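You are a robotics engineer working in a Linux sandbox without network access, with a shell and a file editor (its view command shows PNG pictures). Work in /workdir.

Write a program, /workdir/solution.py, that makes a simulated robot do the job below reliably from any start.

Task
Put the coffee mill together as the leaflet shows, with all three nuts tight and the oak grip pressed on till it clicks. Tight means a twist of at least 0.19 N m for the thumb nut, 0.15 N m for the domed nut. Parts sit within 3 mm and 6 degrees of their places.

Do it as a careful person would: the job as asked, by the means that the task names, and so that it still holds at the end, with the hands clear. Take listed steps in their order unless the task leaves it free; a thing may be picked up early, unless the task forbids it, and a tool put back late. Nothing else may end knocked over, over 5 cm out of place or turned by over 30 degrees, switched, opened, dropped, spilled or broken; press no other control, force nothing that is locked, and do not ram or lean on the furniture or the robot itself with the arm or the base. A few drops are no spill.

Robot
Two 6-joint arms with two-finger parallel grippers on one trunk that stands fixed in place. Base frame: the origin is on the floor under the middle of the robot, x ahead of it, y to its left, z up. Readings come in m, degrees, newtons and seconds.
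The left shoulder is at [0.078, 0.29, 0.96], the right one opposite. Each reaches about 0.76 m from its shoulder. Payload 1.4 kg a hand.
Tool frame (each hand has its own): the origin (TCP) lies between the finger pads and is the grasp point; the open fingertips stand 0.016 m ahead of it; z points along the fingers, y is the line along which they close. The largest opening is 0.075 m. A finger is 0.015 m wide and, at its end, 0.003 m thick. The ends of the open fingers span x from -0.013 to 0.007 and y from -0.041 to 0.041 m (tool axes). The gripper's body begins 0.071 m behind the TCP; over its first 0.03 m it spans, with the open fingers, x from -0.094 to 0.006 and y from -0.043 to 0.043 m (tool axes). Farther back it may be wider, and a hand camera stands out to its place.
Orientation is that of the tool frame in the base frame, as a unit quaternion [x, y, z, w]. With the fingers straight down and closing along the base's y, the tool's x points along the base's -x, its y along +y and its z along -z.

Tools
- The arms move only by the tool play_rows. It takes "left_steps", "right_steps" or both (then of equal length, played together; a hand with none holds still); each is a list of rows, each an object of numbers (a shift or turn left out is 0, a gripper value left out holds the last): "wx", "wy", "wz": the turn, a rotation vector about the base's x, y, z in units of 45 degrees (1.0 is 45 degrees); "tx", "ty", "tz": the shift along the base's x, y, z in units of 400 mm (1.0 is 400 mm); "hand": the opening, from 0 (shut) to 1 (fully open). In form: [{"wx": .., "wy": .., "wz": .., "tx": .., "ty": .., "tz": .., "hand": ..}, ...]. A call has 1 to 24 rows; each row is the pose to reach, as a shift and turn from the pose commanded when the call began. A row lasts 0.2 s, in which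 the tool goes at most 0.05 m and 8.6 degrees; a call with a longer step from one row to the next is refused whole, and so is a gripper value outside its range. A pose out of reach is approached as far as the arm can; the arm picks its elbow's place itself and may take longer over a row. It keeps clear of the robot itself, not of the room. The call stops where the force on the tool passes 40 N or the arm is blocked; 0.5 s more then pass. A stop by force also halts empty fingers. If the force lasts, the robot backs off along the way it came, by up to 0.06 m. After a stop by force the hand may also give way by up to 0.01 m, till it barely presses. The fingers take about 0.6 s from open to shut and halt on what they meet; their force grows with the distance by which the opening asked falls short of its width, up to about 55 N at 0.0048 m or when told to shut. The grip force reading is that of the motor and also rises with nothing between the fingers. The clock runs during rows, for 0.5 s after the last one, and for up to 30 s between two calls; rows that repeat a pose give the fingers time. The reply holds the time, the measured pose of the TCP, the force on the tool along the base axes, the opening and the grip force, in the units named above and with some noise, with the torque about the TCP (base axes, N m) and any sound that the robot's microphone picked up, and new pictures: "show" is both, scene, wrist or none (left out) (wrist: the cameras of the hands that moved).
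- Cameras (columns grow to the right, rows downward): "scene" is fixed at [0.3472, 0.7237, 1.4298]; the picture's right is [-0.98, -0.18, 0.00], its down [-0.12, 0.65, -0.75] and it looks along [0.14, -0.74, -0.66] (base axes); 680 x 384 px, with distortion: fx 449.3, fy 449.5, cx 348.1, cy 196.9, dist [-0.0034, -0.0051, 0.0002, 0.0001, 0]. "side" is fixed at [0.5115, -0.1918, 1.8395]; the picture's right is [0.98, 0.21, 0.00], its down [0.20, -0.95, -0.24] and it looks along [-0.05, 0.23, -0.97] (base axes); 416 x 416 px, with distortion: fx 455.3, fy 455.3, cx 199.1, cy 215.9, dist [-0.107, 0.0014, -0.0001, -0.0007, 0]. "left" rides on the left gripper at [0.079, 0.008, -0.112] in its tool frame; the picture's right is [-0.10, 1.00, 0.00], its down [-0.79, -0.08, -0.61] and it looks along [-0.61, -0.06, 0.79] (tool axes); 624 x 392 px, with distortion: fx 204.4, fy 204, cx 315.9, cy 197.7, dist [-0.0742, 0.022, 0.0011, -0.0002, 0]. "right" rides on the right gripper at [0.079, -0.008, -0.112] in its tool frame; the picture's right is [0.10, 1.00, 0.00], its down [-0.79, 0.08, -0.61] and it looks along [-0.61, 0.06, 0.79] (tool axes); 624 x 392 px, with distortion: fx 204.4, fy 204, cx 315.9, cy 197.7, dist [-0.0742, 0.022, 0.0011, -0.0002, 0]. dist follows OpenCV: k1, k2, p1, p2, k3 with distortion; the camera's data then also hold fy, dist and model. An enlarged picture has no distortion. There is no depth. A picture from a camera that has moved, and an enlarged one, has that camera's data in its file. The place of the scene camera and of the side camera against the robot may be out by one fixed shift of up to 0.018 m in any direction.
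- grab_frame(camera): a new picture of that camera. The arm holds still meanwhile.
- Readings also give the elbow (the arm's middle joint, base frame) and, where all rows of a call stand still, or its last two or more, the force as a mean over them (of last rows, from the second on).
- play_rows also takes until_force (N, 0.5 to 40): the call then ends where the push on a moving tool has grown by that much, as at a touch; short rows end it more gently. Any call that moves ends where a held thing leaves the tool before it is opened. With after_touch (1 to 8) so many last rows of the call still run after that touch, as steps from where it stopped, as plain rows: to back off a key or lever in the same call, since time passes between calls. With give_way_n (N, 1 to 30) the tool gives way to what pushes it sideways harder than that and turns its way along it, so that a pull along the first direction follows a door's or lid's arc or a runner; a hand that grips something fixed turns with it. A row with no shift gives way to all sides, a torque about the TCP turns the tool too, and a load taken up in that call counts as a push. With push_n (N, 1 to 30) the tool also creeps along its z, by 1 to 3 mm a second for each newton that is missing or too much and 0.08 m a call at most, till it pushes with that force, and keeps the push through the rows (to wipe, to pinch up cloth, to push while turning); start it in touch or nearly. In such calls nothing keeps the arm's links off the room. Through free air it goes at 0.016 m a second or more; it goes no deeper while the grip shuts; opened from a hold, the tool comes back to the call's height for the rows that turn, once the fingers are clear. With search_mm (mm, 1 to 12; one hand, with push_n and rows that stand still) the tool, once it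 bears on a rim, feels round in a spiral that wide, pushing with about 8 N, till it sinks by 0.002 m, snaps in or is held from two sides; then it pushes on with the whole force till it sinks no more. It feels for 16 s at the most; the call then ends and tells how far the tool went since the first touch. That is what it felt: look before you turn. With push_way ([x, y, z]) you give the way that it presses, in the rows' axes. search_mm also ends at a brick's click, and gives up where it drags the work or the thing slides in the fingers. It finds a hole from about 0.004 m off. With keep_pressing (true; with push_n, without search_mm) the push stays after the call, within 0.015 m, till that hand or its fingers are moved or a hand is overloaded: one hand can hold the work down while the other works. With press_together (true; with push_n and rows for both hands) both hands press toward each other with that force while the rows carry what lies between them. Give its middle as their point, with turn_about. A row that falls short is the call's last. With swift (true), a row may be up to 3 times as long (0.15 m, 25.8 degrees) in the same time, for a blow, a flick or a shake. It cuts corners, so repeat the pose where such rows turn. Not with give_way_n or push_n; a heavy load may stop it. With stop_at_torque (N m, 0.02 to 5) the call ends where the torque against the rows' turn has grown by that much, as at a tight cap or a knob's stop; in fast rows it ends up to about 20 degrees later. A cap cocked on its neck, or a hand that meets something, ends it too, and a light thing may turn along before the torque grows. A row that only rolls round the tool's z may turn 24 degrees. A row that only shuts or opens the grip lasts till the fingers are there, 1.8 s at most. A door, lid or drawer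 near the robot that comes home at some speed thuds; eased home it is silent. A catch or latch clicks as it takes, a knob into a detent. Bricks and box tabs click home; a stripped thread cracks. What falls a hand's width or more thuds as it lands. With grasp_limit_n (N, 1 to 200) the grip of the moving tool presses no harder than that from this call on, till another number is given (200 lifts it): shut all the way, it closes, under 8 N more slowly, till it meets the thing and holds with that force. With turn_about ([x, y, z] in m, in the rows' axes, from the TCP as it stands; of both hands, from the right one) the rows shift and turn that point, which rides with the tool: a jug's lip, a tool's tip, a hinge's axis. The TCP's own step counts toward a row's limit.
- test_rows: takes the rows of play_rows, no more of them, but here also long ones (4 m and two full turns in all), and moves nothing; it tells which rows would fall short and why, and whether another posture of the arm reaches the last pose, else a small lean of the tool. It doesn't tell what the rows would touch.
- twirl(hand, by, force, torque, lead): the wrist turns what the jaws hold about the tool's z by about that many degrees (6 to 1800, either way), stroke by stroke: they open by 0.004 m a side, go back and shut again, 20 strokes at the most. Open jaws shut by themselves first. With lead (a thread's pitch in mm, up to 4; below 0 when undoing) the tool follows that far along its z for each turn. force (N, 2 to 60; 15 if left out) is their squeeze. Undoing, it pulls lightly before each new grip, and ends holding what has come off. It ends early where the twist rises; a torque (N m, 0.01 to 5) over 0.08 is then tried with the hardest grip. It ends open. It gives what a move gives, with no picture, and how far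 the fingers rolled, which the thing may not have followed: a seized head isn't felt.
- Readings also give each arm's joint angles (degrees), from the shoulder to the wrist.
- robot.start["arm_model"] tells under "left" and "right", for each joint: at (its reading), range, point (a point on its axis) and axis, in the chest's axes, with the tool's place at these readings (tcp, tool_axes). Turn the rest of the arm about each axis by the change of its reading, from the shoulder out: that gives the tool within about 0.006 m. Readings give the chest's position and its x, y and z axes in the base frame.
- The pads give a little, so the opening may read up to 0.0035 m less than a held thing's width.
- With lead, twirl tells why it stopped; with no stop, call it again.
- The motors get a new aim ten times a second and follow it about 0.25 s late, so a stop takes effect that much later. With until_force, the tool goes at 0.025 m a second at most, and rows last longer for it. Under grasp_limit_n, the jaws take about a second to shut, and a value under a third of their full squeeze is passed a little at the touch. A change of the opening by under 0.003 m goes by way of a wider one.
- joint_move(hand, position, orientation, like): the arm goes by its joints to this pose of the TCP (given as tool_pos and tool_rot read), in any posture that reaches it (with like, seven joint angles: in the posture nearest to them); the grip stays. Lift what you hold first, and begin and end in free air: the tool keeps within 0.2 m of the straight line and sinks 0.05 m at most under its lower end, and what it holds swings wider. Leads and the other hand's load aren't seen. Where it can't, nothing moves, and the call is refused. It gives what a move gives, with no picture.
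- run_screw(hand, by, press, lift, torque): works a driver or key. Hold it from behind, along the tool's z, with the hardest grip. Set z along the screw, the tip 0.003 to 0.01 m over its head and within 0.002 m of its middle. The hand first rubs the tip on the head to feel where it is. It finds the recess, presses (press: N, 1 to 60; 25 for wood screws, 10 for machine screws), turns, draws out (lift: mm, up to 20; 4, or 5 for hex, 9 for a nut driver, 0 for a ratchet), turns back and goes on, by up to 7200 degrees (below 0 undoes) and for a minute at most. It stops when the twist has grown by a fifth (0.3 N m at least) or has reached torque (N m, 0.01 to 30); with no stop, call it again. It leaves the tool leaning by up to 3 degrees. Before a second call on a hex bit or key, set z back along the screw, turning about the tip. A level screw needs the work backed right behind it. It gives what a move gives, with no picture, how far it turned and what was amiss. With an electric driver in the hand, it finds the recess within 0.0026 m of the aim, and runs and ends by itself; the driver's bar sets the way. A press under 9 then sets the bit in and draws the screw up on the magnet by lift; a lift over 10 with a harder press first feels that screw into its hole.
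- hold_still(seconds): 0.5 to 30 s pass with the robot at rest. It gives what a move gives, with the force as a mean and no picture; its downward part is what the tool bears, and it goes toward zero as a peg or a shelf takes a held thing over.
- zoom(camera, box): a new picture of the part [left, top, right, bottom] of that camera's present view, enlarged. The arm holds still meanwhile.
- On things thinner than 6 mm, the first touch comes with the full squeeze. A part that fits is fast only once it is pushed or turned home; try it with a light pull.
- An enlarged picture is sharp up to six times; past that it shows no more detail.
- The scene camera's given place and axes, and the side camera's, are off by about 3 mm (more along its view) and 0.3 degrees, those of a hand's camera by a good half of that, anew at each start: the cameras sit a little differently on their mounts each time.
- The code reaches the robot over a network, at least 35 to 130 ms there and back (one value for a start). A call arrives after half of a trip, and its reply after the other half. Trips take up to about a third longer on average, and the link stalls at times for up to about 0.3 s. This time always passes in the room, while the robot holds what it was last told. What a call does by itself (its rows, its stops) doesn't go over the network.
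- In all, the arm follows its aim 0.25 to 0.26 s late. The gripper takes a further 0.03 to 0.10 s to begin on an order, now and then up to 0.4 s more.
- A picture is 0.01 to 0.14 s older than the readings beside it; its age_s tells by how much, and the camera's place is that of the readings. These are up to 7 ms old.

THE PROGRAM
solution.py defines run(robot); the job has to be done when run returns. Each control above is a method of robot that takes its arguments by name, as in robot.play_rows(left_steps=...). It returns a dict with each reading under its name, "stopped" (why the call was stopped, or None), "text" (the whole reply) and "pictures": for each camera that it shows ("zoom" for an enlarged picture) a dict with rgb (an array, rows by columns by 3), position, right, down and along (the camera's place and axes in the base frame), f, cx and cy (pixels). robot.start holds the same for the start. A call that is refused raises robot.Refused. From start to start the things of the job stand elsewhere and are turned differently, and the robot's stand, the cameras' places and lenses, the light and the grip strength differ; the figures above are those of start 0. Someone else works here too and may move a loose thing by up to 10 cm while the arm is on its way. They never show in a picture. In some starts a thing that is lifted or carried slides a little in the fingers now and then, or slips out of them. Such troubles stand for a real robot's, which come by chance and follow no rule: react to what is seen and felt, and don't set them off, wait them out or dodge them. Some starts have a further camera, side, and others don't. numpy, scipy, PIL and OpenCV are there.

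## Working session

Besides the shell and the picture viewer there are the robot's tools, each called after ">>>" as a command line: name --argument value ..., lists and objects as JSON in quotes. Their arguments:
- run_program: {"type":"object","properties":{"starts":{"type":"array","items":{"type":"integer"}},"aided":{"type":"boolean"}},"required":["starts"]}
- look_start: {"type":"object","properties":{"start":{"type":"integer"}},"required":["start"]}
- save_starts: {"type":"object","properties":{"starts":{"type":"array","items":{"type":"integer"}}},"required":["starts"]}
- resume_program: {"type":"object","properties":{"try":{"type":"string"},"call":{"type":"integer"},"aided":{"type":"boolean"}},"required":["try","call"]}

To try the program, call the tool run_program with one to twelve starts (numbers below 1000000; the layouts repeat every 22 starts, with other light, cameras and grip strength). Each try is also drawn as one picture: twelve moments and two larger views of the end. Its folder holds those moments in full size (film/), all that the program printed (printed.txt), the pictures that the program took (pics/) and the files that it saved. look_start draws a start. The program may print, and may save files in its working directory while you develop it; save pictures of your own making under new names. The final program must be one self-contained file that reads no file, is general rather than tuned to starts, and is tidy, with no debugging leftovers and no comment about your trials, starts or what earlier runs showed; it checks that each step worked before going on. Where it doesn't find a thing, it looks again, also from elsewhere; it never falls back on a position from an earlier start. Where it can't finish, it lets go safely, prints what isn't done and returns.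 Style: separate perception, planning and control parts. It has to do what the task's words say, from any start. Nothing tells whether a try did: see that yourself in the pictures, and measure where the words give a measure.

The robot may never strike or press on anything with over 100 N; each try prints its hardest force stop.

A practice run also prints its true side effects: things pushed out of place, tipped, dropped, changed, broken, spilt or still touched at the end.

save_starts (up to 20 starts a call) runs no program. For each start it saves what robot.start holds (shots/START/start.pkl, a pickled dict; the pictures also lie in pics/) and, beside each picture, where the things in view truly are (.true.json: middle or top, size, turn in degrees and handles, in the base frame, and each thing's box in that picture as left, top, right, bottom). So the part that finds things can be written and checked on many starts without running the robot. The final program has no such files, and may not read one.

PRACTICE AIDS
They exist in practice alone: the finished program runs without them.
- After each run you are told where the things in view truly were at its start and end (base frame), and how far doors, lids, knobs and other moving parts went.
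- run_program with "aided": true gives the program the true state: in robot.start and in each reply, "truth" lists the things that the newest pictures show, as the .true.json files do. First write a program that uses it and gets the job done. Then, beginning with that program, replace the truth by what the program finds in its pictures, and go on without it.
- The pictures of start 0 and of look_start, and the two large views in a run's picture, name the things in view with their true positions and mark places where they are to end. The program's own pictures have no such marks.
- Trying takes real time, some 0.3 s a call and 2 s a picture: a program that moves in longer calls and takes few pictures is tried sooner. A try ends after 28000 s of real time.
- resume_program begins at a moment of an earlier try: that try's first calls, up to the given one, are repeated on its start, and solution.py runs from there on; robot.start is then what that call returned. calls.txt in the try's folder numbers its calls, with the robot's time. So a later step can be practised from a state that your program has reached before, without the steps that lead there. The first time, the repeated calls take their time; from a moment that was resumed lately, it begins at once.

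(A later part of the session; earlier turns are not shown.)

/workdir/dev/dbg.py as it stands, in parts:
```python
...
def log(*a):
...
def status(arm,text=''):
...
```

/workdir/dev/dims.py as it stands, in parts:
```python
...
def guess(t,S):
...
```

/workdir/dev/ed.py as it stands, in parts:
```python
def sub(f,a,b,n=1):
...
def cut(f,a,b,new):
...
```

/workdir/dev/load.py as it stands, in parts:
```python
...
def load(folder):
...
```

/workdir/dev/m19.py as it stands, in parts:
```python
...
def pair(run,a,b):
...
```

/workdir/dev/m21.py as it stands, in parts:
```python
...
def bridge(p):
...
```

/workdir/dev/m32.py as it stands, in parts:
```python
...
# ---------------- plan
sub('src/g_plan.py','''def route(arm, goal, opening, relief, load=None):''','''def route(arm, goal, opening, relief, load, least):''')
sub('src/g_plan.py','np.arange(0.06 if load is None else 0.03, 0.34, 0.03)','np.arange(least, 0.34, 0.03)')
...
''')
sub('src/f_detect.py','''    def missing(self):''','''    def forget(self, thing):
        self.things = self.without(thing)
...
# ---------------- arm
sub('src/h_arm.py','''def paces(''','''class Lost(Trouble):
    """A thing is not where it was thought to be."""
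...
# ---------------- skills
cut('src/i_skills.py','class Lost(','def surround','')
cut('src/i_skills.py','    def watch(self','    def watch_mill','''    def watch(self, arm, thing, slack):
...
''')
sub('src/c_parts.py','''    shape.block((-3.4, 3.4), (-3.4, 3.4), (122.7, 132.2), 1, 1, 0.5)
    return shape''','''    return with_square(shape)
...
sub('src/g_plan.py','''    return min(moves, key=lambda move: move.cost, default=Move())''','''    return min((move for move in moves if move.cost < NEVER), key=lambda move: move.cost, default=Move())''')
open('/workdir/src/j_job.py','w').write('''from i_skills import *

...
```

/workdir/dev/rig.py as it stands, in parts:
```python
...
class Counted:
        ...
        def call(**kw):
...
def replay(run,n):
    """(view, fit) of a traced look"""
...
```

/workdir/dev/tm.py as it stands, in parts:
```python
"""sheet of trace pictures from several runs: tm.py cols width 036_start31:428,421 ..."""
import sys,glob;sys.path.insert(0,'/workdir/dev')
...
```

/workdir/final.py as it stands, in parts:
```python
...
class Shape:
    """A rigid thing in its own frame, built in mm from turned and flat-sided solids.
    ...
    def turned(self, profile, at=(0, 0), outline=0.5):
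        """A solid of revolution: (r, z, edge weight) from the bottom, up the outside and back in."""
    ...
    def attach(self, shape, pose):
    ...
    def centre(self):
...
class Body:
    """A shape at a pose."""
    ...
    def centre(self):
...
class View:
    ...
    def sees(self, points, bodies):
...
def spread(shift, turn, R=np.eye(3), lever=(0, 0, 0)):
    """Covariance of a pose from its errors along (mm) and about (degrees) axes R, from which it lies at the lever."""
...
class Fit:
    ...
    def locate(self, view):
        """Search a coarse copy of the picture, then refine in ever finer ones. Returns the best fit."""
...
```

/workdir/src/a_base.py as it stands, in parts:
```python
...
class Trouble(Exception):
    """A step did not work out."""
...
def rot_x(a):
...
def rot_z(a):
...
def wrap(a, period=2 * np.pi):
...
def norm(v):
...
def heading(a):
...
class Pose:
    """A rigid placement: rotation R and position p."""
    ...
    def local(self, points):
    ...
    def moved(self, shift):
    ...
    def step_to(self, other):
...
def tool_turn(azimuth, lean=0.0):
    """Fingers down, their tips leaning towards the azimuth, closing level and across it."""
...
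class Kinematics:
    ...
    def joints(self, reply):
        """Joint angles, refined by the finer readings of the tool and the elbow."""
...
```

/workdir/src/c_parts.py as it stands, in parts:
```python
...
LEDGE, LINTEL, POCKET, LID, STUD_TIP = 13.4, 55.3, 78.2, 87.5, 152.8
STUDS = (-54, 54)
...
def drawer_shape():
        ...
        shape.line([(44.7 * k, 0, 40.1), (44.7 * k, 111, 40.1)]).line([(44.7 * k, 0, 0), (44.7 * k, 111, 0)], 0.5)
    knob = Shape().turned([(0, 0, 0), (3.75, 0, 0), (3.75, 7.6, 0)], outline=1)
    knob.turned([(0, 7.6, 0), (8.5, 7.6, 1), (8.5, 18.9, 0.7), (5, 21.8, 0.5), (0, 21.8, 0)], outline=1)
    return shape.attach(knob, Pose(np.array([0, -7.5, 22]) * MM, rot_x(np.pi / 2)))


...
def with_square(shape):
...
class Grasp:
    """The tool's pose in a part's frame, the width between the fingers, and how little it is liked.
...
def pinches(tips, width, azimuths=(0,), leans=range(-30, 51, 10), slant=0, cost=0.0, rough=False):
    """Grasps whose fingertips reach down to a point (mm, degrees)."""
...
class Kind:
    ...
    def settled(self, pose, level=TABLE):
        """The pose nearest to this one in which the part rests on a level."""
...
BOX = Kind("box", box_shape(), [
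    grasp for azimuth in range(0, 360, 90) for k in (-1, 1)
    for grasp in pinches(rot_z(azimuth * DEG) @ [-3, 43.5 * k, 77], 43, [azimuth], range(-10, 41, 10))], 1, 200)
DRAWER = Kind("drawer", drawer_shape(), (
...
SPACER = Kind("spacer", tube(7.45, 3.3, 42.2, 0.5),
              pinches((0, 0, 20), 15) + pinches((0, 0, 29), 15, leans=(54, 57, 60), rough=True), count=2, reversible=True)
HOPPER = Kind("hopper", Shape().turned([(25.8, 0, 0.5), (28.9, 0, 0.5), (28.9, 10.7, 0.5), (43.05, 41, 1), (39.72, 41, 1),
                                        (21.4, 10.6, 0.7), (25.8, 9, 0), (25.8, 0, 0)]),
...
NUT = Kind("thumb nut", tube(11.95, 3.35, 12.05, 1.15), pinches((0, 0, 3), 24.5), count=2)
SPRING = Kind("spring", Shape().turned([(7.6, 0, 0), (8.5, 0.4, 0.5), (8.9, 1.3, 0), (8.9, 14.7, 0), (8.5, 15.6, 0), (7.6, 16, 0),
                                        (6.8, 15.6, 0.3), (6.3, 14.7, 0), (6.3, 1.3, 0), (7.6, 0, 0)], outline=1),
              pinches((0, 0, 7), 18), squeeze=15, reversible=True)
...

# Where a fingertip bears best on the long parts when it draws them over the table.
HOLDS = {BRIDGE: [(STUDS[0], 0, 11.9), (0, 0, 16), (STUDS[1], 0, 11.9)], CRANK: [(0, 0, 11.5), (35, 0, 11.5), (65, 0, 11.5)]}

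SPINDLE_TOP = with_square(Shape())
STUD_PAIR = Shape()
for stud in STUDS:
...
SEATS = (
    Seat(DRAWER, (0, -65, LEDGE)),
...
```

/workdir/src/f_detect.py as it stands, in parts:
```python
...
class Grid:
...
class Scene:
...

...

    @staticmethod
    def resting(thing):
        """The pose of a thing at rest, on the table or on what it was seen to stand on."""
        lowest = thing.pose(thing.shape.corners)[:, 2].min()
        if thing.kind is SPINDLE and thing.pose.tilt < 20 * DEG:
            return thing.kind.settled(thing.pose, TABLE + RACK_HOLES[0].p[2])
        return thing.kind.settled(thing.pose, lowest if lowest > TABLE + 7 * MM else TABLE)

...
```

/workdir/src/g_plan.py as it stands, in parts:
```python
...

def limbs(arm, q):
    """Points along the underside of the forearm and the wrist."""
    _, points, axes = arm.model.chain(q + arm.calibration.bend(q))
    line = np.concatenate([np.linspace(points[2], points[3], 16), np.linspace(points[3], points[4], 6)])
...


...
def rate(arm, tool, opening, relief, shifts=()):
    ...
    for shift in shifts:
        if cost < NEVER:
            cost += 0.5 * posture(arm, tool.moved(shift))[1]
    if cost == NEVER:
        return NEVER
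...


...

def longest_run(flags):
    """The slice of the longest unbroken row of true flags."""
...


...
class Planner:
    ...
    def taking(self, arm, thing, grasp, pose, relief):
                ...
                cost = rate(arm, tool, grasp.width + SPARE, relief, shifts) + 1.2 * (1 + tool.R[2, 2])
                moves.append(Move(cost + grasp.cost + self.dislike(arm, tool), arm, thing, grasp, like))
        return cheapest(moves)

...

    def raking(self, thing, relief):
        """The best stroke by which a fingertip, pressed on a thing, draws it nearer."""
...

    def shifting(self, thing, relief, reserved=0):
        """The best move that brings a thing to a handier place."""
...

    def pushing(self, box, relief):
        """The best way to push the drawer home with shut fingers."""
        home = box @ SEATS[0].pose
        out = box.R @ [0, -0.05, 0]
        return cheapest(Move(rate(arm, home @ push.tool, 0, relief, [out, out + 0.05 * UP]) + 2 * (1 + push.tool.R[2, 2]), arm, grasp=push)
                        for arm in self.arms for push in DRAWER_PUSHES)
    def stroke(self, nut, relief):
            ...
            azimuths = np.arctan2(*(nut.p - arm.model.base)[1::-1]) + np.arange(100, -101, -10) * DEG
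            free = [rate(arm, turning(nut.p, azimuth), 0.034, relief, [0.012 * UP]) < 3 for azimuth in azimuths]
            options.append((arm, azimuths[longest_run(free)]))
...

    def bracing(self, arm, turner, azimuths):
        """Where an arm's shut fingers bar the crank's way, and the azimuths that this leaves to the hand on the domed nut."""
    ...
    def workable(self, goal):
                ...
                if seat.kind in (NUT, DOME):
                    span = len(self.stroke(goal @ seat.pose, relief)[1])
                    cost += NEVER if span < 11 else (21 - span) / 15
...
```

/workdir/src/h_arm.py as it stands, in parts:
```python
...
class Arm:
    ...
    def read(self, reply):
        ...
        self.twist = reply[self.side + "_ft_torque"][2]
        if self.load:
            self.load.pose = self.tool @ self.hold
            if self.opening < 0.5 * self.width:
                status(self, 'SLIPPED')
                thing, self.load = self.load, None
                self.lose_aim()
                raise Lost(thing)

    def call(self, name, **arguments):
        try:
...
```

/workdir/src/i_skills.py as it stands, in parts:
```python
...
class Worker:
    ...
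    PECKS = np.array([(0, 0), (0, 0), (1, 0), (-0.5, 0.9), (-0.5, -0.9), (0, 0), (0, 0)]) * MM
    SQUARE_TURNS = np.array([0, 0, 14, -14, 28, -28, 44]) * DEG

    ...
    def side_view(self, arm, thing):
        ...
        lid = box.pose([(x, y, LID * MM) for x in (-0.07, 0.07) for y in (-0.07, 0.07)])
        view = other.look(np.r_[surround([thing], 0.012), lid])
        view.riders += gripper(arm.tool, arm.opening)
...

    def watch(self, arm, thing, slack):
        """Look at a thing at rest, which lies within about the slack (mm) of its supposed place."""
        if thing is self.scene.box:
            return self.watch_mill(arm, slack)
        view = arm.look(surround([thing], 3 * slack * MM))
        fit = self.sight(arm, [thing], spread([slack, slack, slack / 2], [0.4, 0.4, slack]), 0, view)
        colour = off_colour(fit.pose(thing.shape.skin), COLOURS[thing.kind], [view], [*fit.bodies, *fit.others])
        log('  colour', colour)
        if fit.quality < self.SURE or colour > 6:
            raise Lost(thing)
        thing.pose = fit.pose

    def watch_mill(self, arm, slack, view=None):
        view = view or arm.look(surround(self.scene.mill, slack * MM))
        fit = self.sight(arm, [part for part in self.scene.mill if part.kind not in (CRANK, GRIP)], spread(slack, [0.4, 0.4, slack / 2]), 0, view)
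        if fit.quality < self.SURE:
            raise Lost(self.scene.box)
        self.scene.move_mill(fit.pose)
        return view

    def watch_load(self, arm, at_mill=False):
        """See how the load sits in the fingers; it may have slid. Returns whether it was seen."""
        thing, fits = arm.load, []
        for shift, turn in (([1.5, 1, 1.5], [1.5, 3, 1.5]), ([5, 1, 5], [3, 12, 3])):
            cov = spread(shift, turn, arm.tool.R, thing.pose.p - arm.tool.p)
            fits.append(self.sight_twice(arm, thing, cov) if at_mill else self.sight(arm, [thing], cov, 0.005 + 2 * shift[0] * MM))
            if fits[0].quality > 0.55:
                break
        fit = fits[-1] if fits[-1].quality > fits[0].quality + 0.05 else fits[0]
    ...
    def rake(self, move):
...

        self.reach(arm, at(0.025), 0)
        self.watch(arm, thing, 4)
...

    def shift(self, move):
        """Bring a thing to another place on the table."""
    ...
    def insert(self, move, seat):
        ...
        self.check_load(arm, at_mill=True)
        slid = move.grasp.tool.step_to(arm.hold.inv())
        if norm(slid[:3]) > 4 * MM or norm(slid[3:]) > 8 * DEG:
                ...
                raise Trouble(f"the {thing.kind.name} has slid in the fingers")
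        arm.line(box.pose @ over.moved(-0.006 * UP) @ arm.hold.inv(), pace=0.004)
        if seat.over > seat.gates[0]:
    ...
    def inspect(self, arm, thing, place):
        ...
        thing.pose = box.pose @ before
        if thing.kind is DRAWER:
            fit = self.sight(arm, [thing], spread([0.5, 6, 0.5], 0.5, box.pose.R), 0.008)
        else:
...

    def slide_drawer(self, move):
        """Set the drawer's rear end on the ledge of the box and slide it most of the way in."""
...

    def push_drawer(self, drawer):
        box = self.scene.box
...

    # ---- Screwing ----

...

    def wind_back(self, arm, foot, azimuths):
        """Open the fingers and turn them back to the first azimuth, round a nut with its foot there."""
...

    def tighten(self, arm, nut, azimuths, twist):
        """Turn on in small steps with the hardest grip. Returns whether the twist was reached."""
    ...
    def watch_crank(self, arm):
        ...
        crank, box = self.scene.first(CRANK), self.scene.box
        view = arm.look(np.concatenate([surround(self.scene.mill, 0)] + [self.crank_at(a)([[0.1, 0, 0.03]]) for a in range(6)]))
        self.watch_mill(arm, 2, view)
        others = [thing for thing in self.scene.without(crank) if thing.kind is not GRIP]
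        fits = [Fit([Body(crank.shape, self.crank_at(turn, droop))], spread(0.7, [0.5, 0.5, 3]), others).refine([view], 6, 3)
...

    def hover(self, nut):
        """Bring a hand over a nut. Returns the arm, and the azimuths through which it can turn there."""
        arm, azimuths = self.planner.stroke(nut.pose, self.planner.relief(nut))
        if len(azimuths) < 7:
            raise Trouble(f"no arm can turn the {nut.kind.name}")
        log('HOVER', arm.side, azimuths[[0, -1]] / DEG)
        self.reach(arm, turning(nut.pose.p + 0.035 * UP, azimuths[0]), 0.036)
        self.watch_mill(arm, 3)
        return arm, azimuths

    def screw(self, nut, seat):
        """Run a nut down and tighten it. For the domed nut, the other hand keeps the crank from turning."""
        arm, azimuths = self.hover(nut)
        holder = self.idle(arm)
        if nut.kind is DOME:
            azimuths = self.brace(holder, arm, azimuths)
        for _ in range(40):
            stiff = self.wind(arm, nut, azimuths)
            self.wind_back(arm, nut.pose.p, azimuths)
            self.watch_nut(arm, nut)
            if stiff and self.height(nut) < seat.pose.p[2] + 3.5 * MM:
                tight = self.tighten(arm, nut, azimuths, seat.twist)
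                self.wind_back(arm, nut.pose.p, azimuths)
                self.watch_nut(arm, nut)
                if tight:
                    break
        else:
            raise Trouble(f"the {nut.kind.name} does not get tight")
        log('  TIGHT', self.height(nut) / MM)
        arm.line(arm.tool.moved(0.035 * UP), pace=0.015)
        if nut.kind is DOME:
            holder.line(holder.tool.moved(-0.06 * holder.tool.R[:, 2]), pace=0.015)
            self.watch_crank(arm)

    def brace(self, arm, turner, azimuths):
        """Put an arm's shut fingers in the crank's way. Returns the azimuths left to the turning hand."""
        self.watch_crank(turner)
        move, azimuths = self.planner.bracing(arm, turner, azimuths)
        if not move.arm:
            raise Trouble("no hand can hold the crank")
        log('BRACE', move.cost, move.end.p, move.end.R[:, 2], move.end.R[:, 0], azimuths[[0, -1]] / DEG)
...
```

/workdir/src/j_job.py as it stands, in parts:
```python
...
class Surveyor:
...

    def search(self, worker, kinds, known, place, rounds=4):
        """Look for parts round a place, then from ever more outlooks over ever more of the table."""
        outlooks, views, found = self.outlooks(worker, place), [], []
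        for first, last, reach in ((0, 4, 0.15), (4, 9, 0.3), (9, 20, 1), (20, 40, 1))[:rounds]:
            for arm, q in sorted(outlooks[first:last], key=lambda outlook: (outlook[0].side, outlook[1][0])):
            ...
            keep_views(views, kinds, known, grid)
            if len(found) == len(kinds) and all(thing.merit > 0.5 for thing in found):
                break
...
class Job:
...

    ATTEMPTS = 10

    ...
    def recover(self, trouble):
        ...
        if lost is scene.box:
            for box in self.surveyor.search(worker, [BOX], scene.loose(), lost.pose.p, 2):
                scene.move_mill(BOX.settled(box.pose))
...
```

```bash
cd /workdir; cp -r src /tmp/src_036; cat > dev/m33.py <<'E'
from ed import *
I='src/i_skills.py';G='src/g_plan.py';C='src/c_parts.py';H='src/h_arm.py';J='src/j_job.py';F='src/f_detect.py'
# ---- parts
sub(C,'''    knob = Shape().turned([(0, 0, 0), (3.75, 0, 0), (3.75, 7.6, 0)], outline=1)
    knob.turned([(0, 7.6, 0), (8.5, 7.6, 1), (8.5, 18.9, 0.7), (5, 21.8, 0.5), (0, 21.8, 0)], outline=1)
    return shape.attach(''','''    return with_knob(shape)


def with_knob(shape):
    knob = Shape().turned([(0, 0, 0), (3.75, 0, 0), (3.75, 7.6, 0)], outline=1)
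    knob.turned([(0, 7.6, 0), (8.5, 7.6, 1), (8.5, 18.9, 0.7), (5, 21.8, 0.5), (0, 21.8, 0)], outline=1)
    return shape.attach(''')
sub(C,'SPINDLE_TOP = with_square(Shape())\n','SPINDLE_TOP, KNOB = with_square(Shape()), with_knob(Shape())\n')
sub(C,'pinches((0, 0, 29), 15, leans=(54, 57, 60), rough=True), count=2','pinches((0, 0, 29), 15, leans=(54, 57, 60), rough=True)\n              + pinches((-2, 0, 35), 15, leans=(62, 64), cost=0.5, rough=True), count=2')
sub(C,'''[(7.6, 0, 0), (8.5, 0.4, 0.5), (8.9, 1.3, 0), (8.9, 14.7, 0), (8.5, 15.6, 0), (7.6, 16, 0),
                                        (6.8, 15.6, 0.3), (6.3, 14.7, 0), (6.3, 1.3, 0), (7.6, 0, 0)]''','''[(7.4, 0, 0), (8.3, 0.4, 0.5), (8.68, 1.3, 0), (8.68, 14.7, 0), (8.3, 15.6, 0), (7.4, 16, 0),
                                        (6.6, 15.6, 0.3), (6.2, 14.7, 0), (6.2, 1.3, 0), (7.4, 0, 0)]''')
sub(C,'''# Where a fingertip bears best on the long parts when it draws them over the table.
HOLDS = {BRIDGE: [(STUDS[0], 0, 11.9), (0, 0, 16), (STUDS[1], 0, 11.9)], CRANK: [(0, 0, 11.5), (35, 0, 11.5), (65, 0, 11.5)]}''',
'''# Where a fingertip can hook over the heavy parts to draw them over the table.
HOLDS = {BRIDGE: [(x, 0, 11.9) for x in (-42, -24, 24, 42)], CRANK: [(x, 0, 11.5) for x in (10, 35, 60)]}''')
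# ---- planner
sub(G,'''

def limbs(arm, q):''','''
    def hides(self, point, eye):
        ray = np.linspace(point, eye, 30)
        return (ray[:, 2] < self.heights[FLOOR.index(ray)]).any()


def limbs(arm, q):''')
sub(G,'''                moves.append(Move(cost + grasp.cost + self.dislike(arm, tool), arm, thing, grasp, like))''',
'''                if cost < NEVER:
                    blind = relief.hides(pose(thing.shape.centre), tool(arm.calibration.given_mount.p) + shifts[0] / 2)
                    moves.append(Move(cost + grasp.cost + blind + self.dislike(arm, tool), arm, thing, grasp, like))''')
cut(G,'    def raking(self','    def shifting(','''    def strokes(self, thing, out, space):
        """The free shifts that take a thing against the azimuth out, with their costs, the cheapest first."""
        skin, shifts = thing.pose(thing.shape.skin[::2]), []
        for way, length in product(np.arange(-45, 46, 15) * DEG, (0.03, 0.055, 0.08)):
            shift = -length * heading(out + way)
            if min(space[FLOOR.index(skin + share * shift)].min() for share in (0.3, 0.6, 1)) > 0.003:
                off = 1 - self.scene.top[FLOOR.index(skin + shift)].mean()
                shifts.append((2.5 - 20 * length * np.cos(way) + 2 * way ** 2 + off, shift))
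        return sorted(shifts, key=lambda pair: pair[0])

    @staticmethod
    def bearings(thing, hold, azimuth):
        """Where a fingertip may bear on a thing, with the costs: over its far edge or, if it is light, on its top."""
        along, across, up = ((thing.pose(thing.shape.skin) - hold) @ rot_z(azimuth)).T
        edge = along[(np.abs(across) < 0.007) & (up > -0.005)].max(initial=0)
        return [(hold + (edge + 0.007) * heading(azimuth), 0)] + [(hold, 1)] * (thing.kind not in HOLDS)

    def raking(self, thing, relief):
        """The best stroke by which a fingertip, pressed on a thing, draws it nearer."""
        heights = thing.pose(thing.shape.skin)[:, 2]
        holds = thing.pose(np.array(HOLDS[thing.kind]) * MM) if thing.kind in HOLDS else [[*thing.centre[:2], heights.max()]]
        space = cv2.distanceTransform((relief.heights < heights.min() + MM).astype(np.uint8), cv2.DIST_L2, 5) * FLOOR.cell
        tips = np.array([(x, y, 0.016) for x in (-0.007, 0.0055) for y in (-0.003, 0.003)])
        best = Move()
        for arm, hold in product(self.arms, np.array(holds)):
            out = np.arctan2(*(hold - arm.model.base)[1::-1])
            shifts = self.strokes(thing, out, space)
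            for aside in np.array([0, -12, 12, -24, 24]) * DEG if shifts else ():
                for (point, dislike), lean, roll in product(self.bearings(thing, hold, out + aside), range(30, 73, 4), (-100, -75, 75, 100)):
                    R = tool_turn(out + aside, lean * DEG) @ rot_z(roll * DEG)
                    tool = Pose(point - R @ tips[(tips @ R[2]).argmin()], R)
                    start = dislike + self.dislike(arm, tool) + lean * DEG + abs(aside) + 3 * norm(hold - arm.model.base)
                    if start + shifts[0][0] < best.cost:
                        start += rate(arm, tool, 0, relief, [0.025 * UP, 0.003 * heading(out)]) / 2
                    for cost, shift in shifts:
                        if start + cost < best.cost and all(rate(arm, tool.moved(share * shift), 0, relief) < NEVER for share in (1, 0.5)):
                            best = Move(start + cost, arm, thing, Grasp(thing.pose.inv() @ tool, 0), thing.pose, thing.pose.moved(shift))
        return best

''')
sub(G,'''    def pushing(self, box, relief):
        """The best way to push the drawer home with shut fingers."""
        home = box @ SEATS[0].pose
        out = box.R @ [0, -0.05, 0]
''','''    def pushing(self, box, relief, way=0.05):
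        """The best way to push the drawer home with shut fingers."""
        home = box @ SEATS[0].pose
        out = box.R @ [0, -way, 0]
''')
sub(G,'''relief, [0.012 * UP]) < 3 for azimuth''','''relief, [0.002 * UP]) < 3 for azimuth''')
sub(G,'''span = len(self.stroke(goal @ seat.pose, relief)[1])''','''span = len(self.stroke(goal @ seat.pose.moved(0.008 * UP), relief)[1])''')
# ---- arm
sub(H,'''            self.load.pose = self.tool @ self.hold
            if self.opening < 0.5 * self.width:
                status(self, 'SLIPPED')
                thing, self.load = self.load, None
                self.lose_aim()
                raise Lost(thing)
''','''            if self.opening < 0.5 * self.width:
                status(self, 'SLIPPED')
                thing, self.load = self.load, None
                self.lose_aim()
                raise Lost(thing)
            self.load.pose = self.tool @ self.hold
''')
sub(H,'''                if self.load:
                    self.read(self.call("hold_still", seconds=1.0))
''','''                if self.load:
                    self.read(self.call("hold_still", seconds=1.0))
''')
# ---- skills
sub(I,'np.r_[surround([thing], 0.012), lid]','np.r_[surround([thing], 0.03), lid]')
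cut(I,'    def watch(self, arm','    def watch_load','''    def watch(self, arm, thing, slack):
        """Look at a thing at rest, which lies within about the slack (mm) of its supposed place, unless it is hidden."""
        if thing is self.scene.box:
            return self.watch_mill(arm, slack)
        for doubt in (slack, slack + 6):
            view = arm.look(surround([thing], 3 * doubt * MM))
            if view.sees(thing.pose(thing.shape.skin), self.scene.without(thing)).mean() < 0.25:
                return
            fit = self.sight(arm, [thing], spread([doubt, doubt, slack / 2], [0.4, 0.4, doubt]), 0, view)
            colour = off_colour(fit.pose(thing.shape.skin), COLOURS[thing.kind], [view], [*fit.bodies, *fit.others])
            log('  colour', colour)
            if fit.quality > self.SURE + 0.1 * (doubt == slack) and colour < 6:
                thing.pose = fit.pose
                return
        raise Lost(thing)

    def watch_mill(self, arm, slack, points=np.zeros((0, 3))):
        """Look at the mill, in a picture that also shows the points. Returns that view."""
        for doubt in (slack, 8, 25):
            view = arm.look(np.r_[surround(self.scene.mill, doubt * MM), points])
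            fit = self.sight(arm, [part for part in self.scene.mill if part.kind not in (CRANK, GRIP)],
                             spread(doubt, [0.4 + doubt / 12] * 2 + [doubt / 2]), 0, view)
            if fit.quality > self.SURE + 0.1:
                self.scene.move_mill(fit.pose)
                return view
        raise Lost(self.scene.box)

''')
cut(I,'        self.reach(arm, at(0.025), 0)','    def shift(self','''        self.planner.shunned.append((arm, at(0)))
        self.reach(arm, at(0.025), 0)
        self.watch(arm, thing, 4)
        arm.line(at(0.01), pace=0.01)
        self.watch(arm, thing, 1.5)
        arm.settle(at(0.004), 1.5 * MM, 0.005)
        arm.line(at(-0.014), pace=0.004, touching=True)
        status(arm, 'pressed')
        arm.line(at(-0.014).moved(shift), pace=0.005, touching=True)
        status(arm, 'raked')
        thing.pose = thing.pose.moved((arm.tool.p - at(0).p) * [1, 1, 0])
        arm.lose_aim()
        arm.line(arm.tool.moved(0.03 * UP), pace=0.01)
        self.watch(arm, thing, 5)
        thing.pose = thing.kind.settled(thing.pose)

''')
cut(I,'        slid = move.grasp.tool.step_to','        arm.line(box.pose @ over.moved(-0.006','''        slid, through = move.grasp.tool.step_to(arm.hold.inv()), Pose([*place.p[:2], max(seat.gates[-1] - 0.006, seat.rest + 0.002)], place.R)
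        if norm(slid[:3]) > 6 * MM or norm(slid[3:]) > 8 * DEG:
            log('SLID', slid / np.repeat([MM, DEG], 3))
            if rate(arm, box.pose @ through @ arm.hold.inv(), move.grasp.width + 8 * MM, self.planner.relief(thing)) == NEVER:
                raise Trouble(f"the {thing.kind.name} has slid in the fingers")
''')
cut(I,'        if thing.kind is DRAWER:\n            fit = self.sight(arm, [thing]','        thing.pose = fit.pose\n        miss','''        for shift in ([0.7, 0.7, 2], [2, 2, 10]):
            if thing.kind is DRAWER:
                fit = Fit([Body(KNOB, thing.pose)], spread([0.7, 3 * shift[2], shift[1]], 0.3, box.pose.R), self.scene.without(thing))
                view = arm.look(surround(fit.bodies, 0.006 * shift[2]))
                fit = fit.locate(view)
                trace(view, fit, 'knob')
            else:
                fit = self.sight_twice(arm, thing, spread(shift, [1, 5 if thing.kind is CRANK else 1, 3], thing.pose.R))
            if fit.quality > self.SURE:
                break
        else:
            raise Lost(thing)
''')
cut(I,'    def slide_drawer','    # ---- Screwing','''    def advance(self, arm, place, depths):
        """Carry the drawer on from a pose in the box's frame, step by step till it lags. Returns how far it got."""
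        box, drawer = self.scene.box, arm.load
        for depth in depths:
            arm.line(box.pose @ place.moved([0, depth, 0]) @ arm.hold.inv(), pace=0.005)
            gone = box.pose.local(drawer.pose.p)[1] - place.p[1]
            status(arm, f'advance {depth / MM:.0f} rear {box.pose.local(drawer.pose(self.REAR)) / MM} front {box.pose.local(drawer.pose.p)[::2] / MM}')
            if gone < depth - 0.005:
                break
        return gone

    def slide_drawer(self, move):
        """Feel for the ledge of the box with the drawer's rear end, and slide it most of the way in just clear of that."""
        arm, drawer, box = move.arm, move.thing, self.scene.box
        out = Planner.DRAWER_OUT
        over = Pose(out.p + 0.005 * UP, rot_x(-0.7 * DEG))
        self.reach(arm, box.pose @ over.moved([0, -0.004, 0.025]) @ arm.hold.inv())
        self.check_load(arm)
        self.watch_mill(arm, 3)
        for rise in self.DRAWER_RISES:
            arm.line(box.pose @ over @ arm.hold.inv(), pace=0.007)
            self.watch_mill(arm, 1)
            self.align(arm, over, 1.2 * MM, self.REAR)
            self.sink(arm, box.pose.local(drawer.pose(self.REAR))[2] - (LEDGE - 2.5) * MM, 0.003)
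            status(arm, f'ledge {box.pose.local(drawer.pose(self.REAR)) / MM}')
            ledge = np.clip(box.pose.local(drawer.pose(self.REAR))[2], (LEDGE - 1) * MM, (LEDGE + 1.5) * MM)
            gone = self.advance(arm, Pose([*out.p[:2], ledge + rise]), np.array([0, 5, 11, 18, 28, 42, 60, 83]) * MM)
            if gone > 0.035:
                break
            self.check_load(arm)
        else:
            self.planner.shunned.append((arm, box.pose @ Planner.DRAWER_IN @ arm.hold.inv()))
            arm.line(box.pose @ over @ arm.hold.inv(), box.pose @ over.moved([0, -0.004, 0.01]) @ arm.hold.inv(), pace=0.007)
            raise Trouble("the drawer does not enter the box")
        self.watch_mill(arm, 2)
        self.let_go(arm, drawer, move.grasp.width + 8 * MM, -0.05 * arm.tool.R[:, 2])
        drawer.pose = box.pose @ Pose([0, box.pose.local(drawer.pose.p)[1], out.p[2]])
        self.scene.seated[SEATS[0]] = drawer

    def push_drawer(self, arm, drawer):
        """Push the drawer home by its knob, each time a little harder."""
        box, home = self.scene.box, SEATS[0].pose
        for beyond in (0.014, 0.02, 0.026, 0.032, None):
            out = home.p[1] - box.pose.local(drawer.pose.p)[1] + 0.012
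            move = self.planner.pushing(box.pose, self.planner.relief(drawer), out)
            arm = move.arm
            if not arm:
                raise Trouble("no arm can push the drawer home")

            def at(out, up=0.0):
                return box.pose @ home.moved([0, -out, up]) @ move.grasp.tool

            self.reach(arm, at(out, 0.05), 0)
            out = -self.inspect(arm, drawer, home)[1]
            if out < 1.5 * MM:
                return
            if beyond:
                arm.line(at(out + 0.008), pace=0.012)
                arm.line(at(-beyond), pace=0.005, touching=True)
                status(arm, 'pushed')
                drawer.pose = box.pose @ home
                arm.line(at(0.012), at(0.012, 0.05), pace=0.015)
        raise Trouble("the drawer is not home")

''')
sub(I,'def push_drawer(self, arm, drawer)','def push_drawer(self, drawer)')
sub(I,'''    SQUARE_TURNS =''','''    DRAWER_RISES, REAR = np.array([1.2, 2.2, 0.4, 3]) * MM, (0, 0.116, 0)
    SQUARE_TURNS =''')
sub(I,'''        view = arm.look(np.concatenate([surround(self.scene.mill, 0)] + [self.crank_at(a)([[0.1, 0, 0.03]]) for a in range(6)]))
        self.watch_mill(arm, 2, view)
''','''        view = self.watch_mill(arm, 2, np.array([self.crank_at(a)([0.1, 0, 0.03]) for a in range(6)]))
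''')
cut(I,'    def hover(self',None,'''    def hover(self, nut):
        """Bring a hand over a nut. Returns the arm, and the azimuths through which it can turn there."""
        arm, azimuths = self.planner.stroke(nut.pose, self.planner.relief(nut))
        if len(azimuths) < 7:
            raise Trouble(f"no arm can turn the {nut.kind.name}")
        log('HOVER', arm.side, azimuths[[0, -1]] / DEG)
        self.reach(arm, self.planner.over_nut(arm, nut, azimuths), 0.036)
        self.watch_mill(arm, 3)
        return arm, azimuths

    def descend(self, arm, nut):
        arm.line(turning(nut.pose.p, azimuth_of(arm.tool)), pace=0.01)

    def rise(self, arm, nut, azimuths):
        over = self.planner.over_nut(arm, nut, azimuths)
        self.wind_back(arm, nut.pose.p, azimuths, azimuth_of(over))
        arm.line(over, pace=0.015)

    def screw(self, nut, seat):
        """Run a nut down and tighten it. For the domed nut, the other hand keeps the crank from turning."""
        arm, azimuths = self.hover(nut)
        holder = self.idle(arm)
        self.descend(arm, nut)
        if nut.kind is DOME:
            azimuths = self.brace(holder, arm, azimuths)
        self.wind_back(arm, nut.pose.p, azimuths)
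        for _ in range(500 // len(azimuths)):
            self.watch_nut(arm, nut)
            stiff = self.wind(arm, nut, azimuths)
            self.wind_back(arm, nut.pose.p, azimuths)
            if stiff:
                self.watch_nut(arm, nut)
                if self.height(nut) < seat.pose.p[2] + 3.5 * MM:
                    tight = self.tighten(arm, nut, azimuths, seat.twist)
                    self.wind_back(arm, nut.pose.p, azimuths)
                    if tight:
                        break
        else:
            raise Trouble(f"the {nut.kind.name} does not get tight")
        self.watch_nut(arm, nut)
        log('  TIGHT', self.height(nut) / MM)
        if nut.kind is DOME:
            holder.lose_aim()
            holder.line(holder.tool.moved(-0.06 * holder.tool.R[:, 2]), pace=0.015)
            self.park(holder)
        self.rise(arm, nut, azimuths)
        if nut.kind is DOME:
            self.watch_crank(arm)

    def brace(self, arm, turner, azimuths):
        """Put an arm's shut fingers in the crank's way. Returns the azimuths left to the turning hand."""
        self.watch_crank(turner)
        move, left = self.planner.bracing(arm, turner, azimuths)
        if not move.arm:
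            raise Trouble("no hand can hold the crank")
        log('BRACE', move.cost, move.end.p, move.end.R[:, 2], move.end.R[:, 0], left[[0, -1]] / DEG)
        place = self.scene.box.pose.inv() @ move.end
        self.wind_back(turner, self.scene.first(DOME).pose.p, azimuths, left[0])
        mill = self.scene.box.pose
        self.travel(arm, arm.calibration.joints(move.end.moved(-0.06 * move.end.R[:, 2])), 0)
        self.watch_mill(arm, 3)
        arm.settle(self.scene.box.pose @ place, 2 * MM, 0.012)
        status(arm, 'braced')
        self.scene.move_mill(mill)
        return left

    def set_crank(self):
        """Turn the tight domed nut, and the crank with it, till the crank points along the bridge."""
        nut, crank = self.scene.first(DOME), self.scene.first(CRANK)
        turn = (self.scene.box.pose.inv() @ crank.pose).yaw
        if abs(turn) < 2.5 * DEG:
            return
        arm, azimuths = self.hover(nut)
        for attempt in range(8):
            turn = self.watch_crank(arm)
            log('  crank at', turn / DEG)
            if abs(turn) < 1.5 * DEG + attempt * 0.4 * DEG:
                return
            turn = min(turn % (2 * np.pi), azimuths[0] - azimuths[-1]) if abs(turn) > 20 * DEG else turn
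            first = azimuths.mean() + turn / 2
            self.descend(arm, nut)
            self.wind_back(arm, nut.pose.p, azimuths, first)
            arm.grip(0, 15)
            arm.line(*[turning(nut.pose.p, first - a) for a in np.linspace(0, turn, 10)[1:]], pace=0.03, touching=True)
            self.rise(arm, nut, azimuths)
        raise Trouble("the crank does not stay along the bridge")
''')
cut(I,'    def wind_back','    def tighten','''    def wind_back(self, arm, foot, azimuths, to=None):
        """Open the fingers round a nut with its foot there, and turn them to one of the azimuths, as a rule the first."""
        arm.grip(0.036)
        ends = wrap(np.array([azimuth_of(arm.tool), azimuths[0] if to is None else to]) - azimuths.mean()) + azimuths.mean()
        arm.lose_aim()
        if arm.line(*[turning(foot, a) for a in np.linspace(*ends, 10)], pace=0.13, swift=True):
            raise Trouble(f"the {arm.side} hand does not get round the nut")

''')
sub(G,'''def longest_run(''','''def azimuth_of(tool):
    return np.arctan2(*-tool.R[1::-1, 0])


def longest_run(''')
sub(G,'''    def bracing(''','''    @staticmethod
    def over_nut(arm, nut, azimuths):
        """The tool's pose clear above a nut, at the azimuth that suits the arm best."""
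        tools = [turning(nut.pose.p + (2 * nut.shape.centre[2] + 0.006) * UP, azimuth) for azimuth in azimuths]
        return min(tools, key=lambda tool: posture(arm, tool)[1])

    def bracing(''')
sub(J,'ATTEMPTS = 10','ATTEMPTS = 16')
sub(J,'''for first, last, reach in ((0, 4, 0.15), (4, 9, 0.3), (9, 20, 1), (20, 40, 1))[:rounds]:''','''for first, last, reach in ((0, 4, 0.15), (4, 9, 0.3), (9, 24, 1))[:rounds]:''')
sub(J,'rounds=4','rounds=3',0)
sub(J,'''if len(found) == len(kinds) and all(thing.merit > 0.5 for thing in found):''','''if len(found) == len(kinds):''')
sub(J,'''[BOX], scene.loose(), lost.pose.p, 2)''','''[BOX], scene.loose(RACK), lost.pose.p, 2)''')
E
dev/py m33.py && cat > dev/t1.py <<'E'
from rig import *
for run,n in (('036_start31',428),('036_start32',187),('036_start29',162),('036_start29',155),('036_start29',148),('036_start26',185),('036_start33',231),('036_start33',224)):
    v,f=replay(run,n)[-1]
    g=Fit([Body(KNOB,f.guess)],spread([.7,6,.7],.3,f.guess.R),f.others).locate(v)
    print(run,n,round(f.quality,2),f.guess.local(f.pose.p)*1e3,'knob',round(g.quality,2),round(g.shown),f.guess.local(g.pose.p)*1e3)
for run,n in (('036_start26',814),('036_start29',708),('036_start26',805),('036_start29',698),('036_start26',807),('036_start29',700)):
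    v,f=replay(run,n)[-1]
    g=Fit([Body(SPRING.shape,f.pose)],spread(4,2),f.others).locate(v)
    print(run,n,round(f.quality,2),round(g.quality,2),(g.pose.p-f.pose.p)*1e3)
E
dev/py t1.py
```

```text
036_start31 428 0.34 [ 0.42  0.49 -1.19] knob 0.4 43 [-1.27 -1.16  0.3 ]
036_start32 187 0.38 [ 0.4  -0.16 -0.62] knob 0.42 43 [-1.11 -0.91  0.75]
036_start29 162 0.43 [ 0.09 -0.16 -1.08] knob 0.55 44 [-1.05 -0.37  1.02]
036_start29 155 0.59 [ 0.22 -2.39 -0.93] knob 0.52 44 [-1.2  -1.57  0.36]
036_start29 148 0.74 [-0.22 -0.23 -0.72] knob 0.52 47 [-1.38 -0.07  0.87]
036_start26 185 0.64 [-0.11 -0.03 -0.27] knob 0.64 44 [1.49 0.5  0.45]
036_start33 231 0.52 [-0.19  0.25 -0.25] knob 0.39 43 [-0.12 -1.09  0.08]
036_start33 224 0.71 [ 0.62 -0.08 -1.51] knob 0.64 46 [ 1.09  0.13 -0.74]
036_start26 814 0.74 0.68 [ 0.46 -0.05 -0.  ]
036_start29 708 0.67 0.73 [ 0.18  0.18 -0.22]
036_start26 805 0.68 0.71 [ 0.65 -1.   -1.07]
036_start29 698 0.6 0.62 [-0.77 -0.7   1.  ]
036_start26 807 0.64 0.65 [-0.35  0.42  0.38]
036_start29 700 0.6 0.58 [-0.71 -0.93  1.43]
```

```bash
cd /workdir; ls; wc -l src/*.py dev/*.py | tail -80; cat solution.py; ls runs | tail -20
```

```text
cache
dev
final.py
maps
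pics
runs
shots
solution.py
src
start0
     8 dev/cache.py
     8 dev/cal1.py
    21 dev/cal2.py
    22 dev/cal3.py
    14 dev/cal4.py
    27 dev/d0.py
    25 dev/dbg.py
    11 dev/dg.py
    97 dev/dims.py
    19 dev/draw.py
    42 dev/dry.py
    15 dev/e0.py
    25 dev/e1.py
    10 dev/e2.py
     4 dev/ed.py
    45 dev/ex.py
    22 dev/exb.py
    11 dev/far.py
    17 dev/far2.py
    22 dev/fing.py
    18 dev/fr.py
    15 dev/fr2.py
    22 dev/k0.py
   122 dev/lab.py
    22 dev/lay.py
     6 dev/lay2.py
    13 dev/lay3.py
     8 dev/lay4.py
    26 dev/leaf.py
    32 dev/load.py
    14 dev/m1.py
    20 dev/m10.py
    18 dev/m11.py
    28 dev/m12.py
    38 dev/m13.py
    16 dev/m14.py
     6 dev/m15.py
    20 dev/m16.py
    13 dev/m17.py
    30 dev/m18.py
    38 dev/m19.py
    15 dev/m2.py
    20 dev/m20.py
    10 dev/m21.py
    10 dev/m22.py
    15 dev/m23.py
    12 dev/m24.py
    11 dev/m25.py
    15 dev/m26.py
   185 dev/m27.py
    93 dev/m28.py
     6 dev/m29.py
    25 dev/m3.py
    36 dev/m30.py
   345 dev/m31.py
   603 dev/m32.py
   356 dev/m33.py
    18 dev/m4.py
    11 dev/m5.py
     4 dev/m6.py
    11 dev/m7.py
     3 dev/m8.py
     8 dev/m9.py
    15 dev/mk.py
    22 dev/p1.py
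    11 dev/p2.py
    30 dev/pfit.py
    11 dev/pl.py
     7 dev/plot.py
    12 dev/qs.py
     5 dev/r1.py
    71 dev/rig.py
    73 dev/sfm.py
    15 dev/sheet.py
    23 dev/survey.py
     9 dev/t1.py
     9 dev/tm.py
     8 dev/truth.py
     8 dev/ts.py
  6111 total
import sys; sys.path[:0]=['/workdir/dev','/workdir/src']
from rig import *
def run(robot): go(robot,None)
034_start4
034_start9
035_start11
035_start14
035_start15
035_start16
035_start17
035_start21
035_start5
035_start6
035_start7
035_start8
036_start23
036_start26
036_start27
036_start29
036_start31
036_start32
036_start33
036_start34
```

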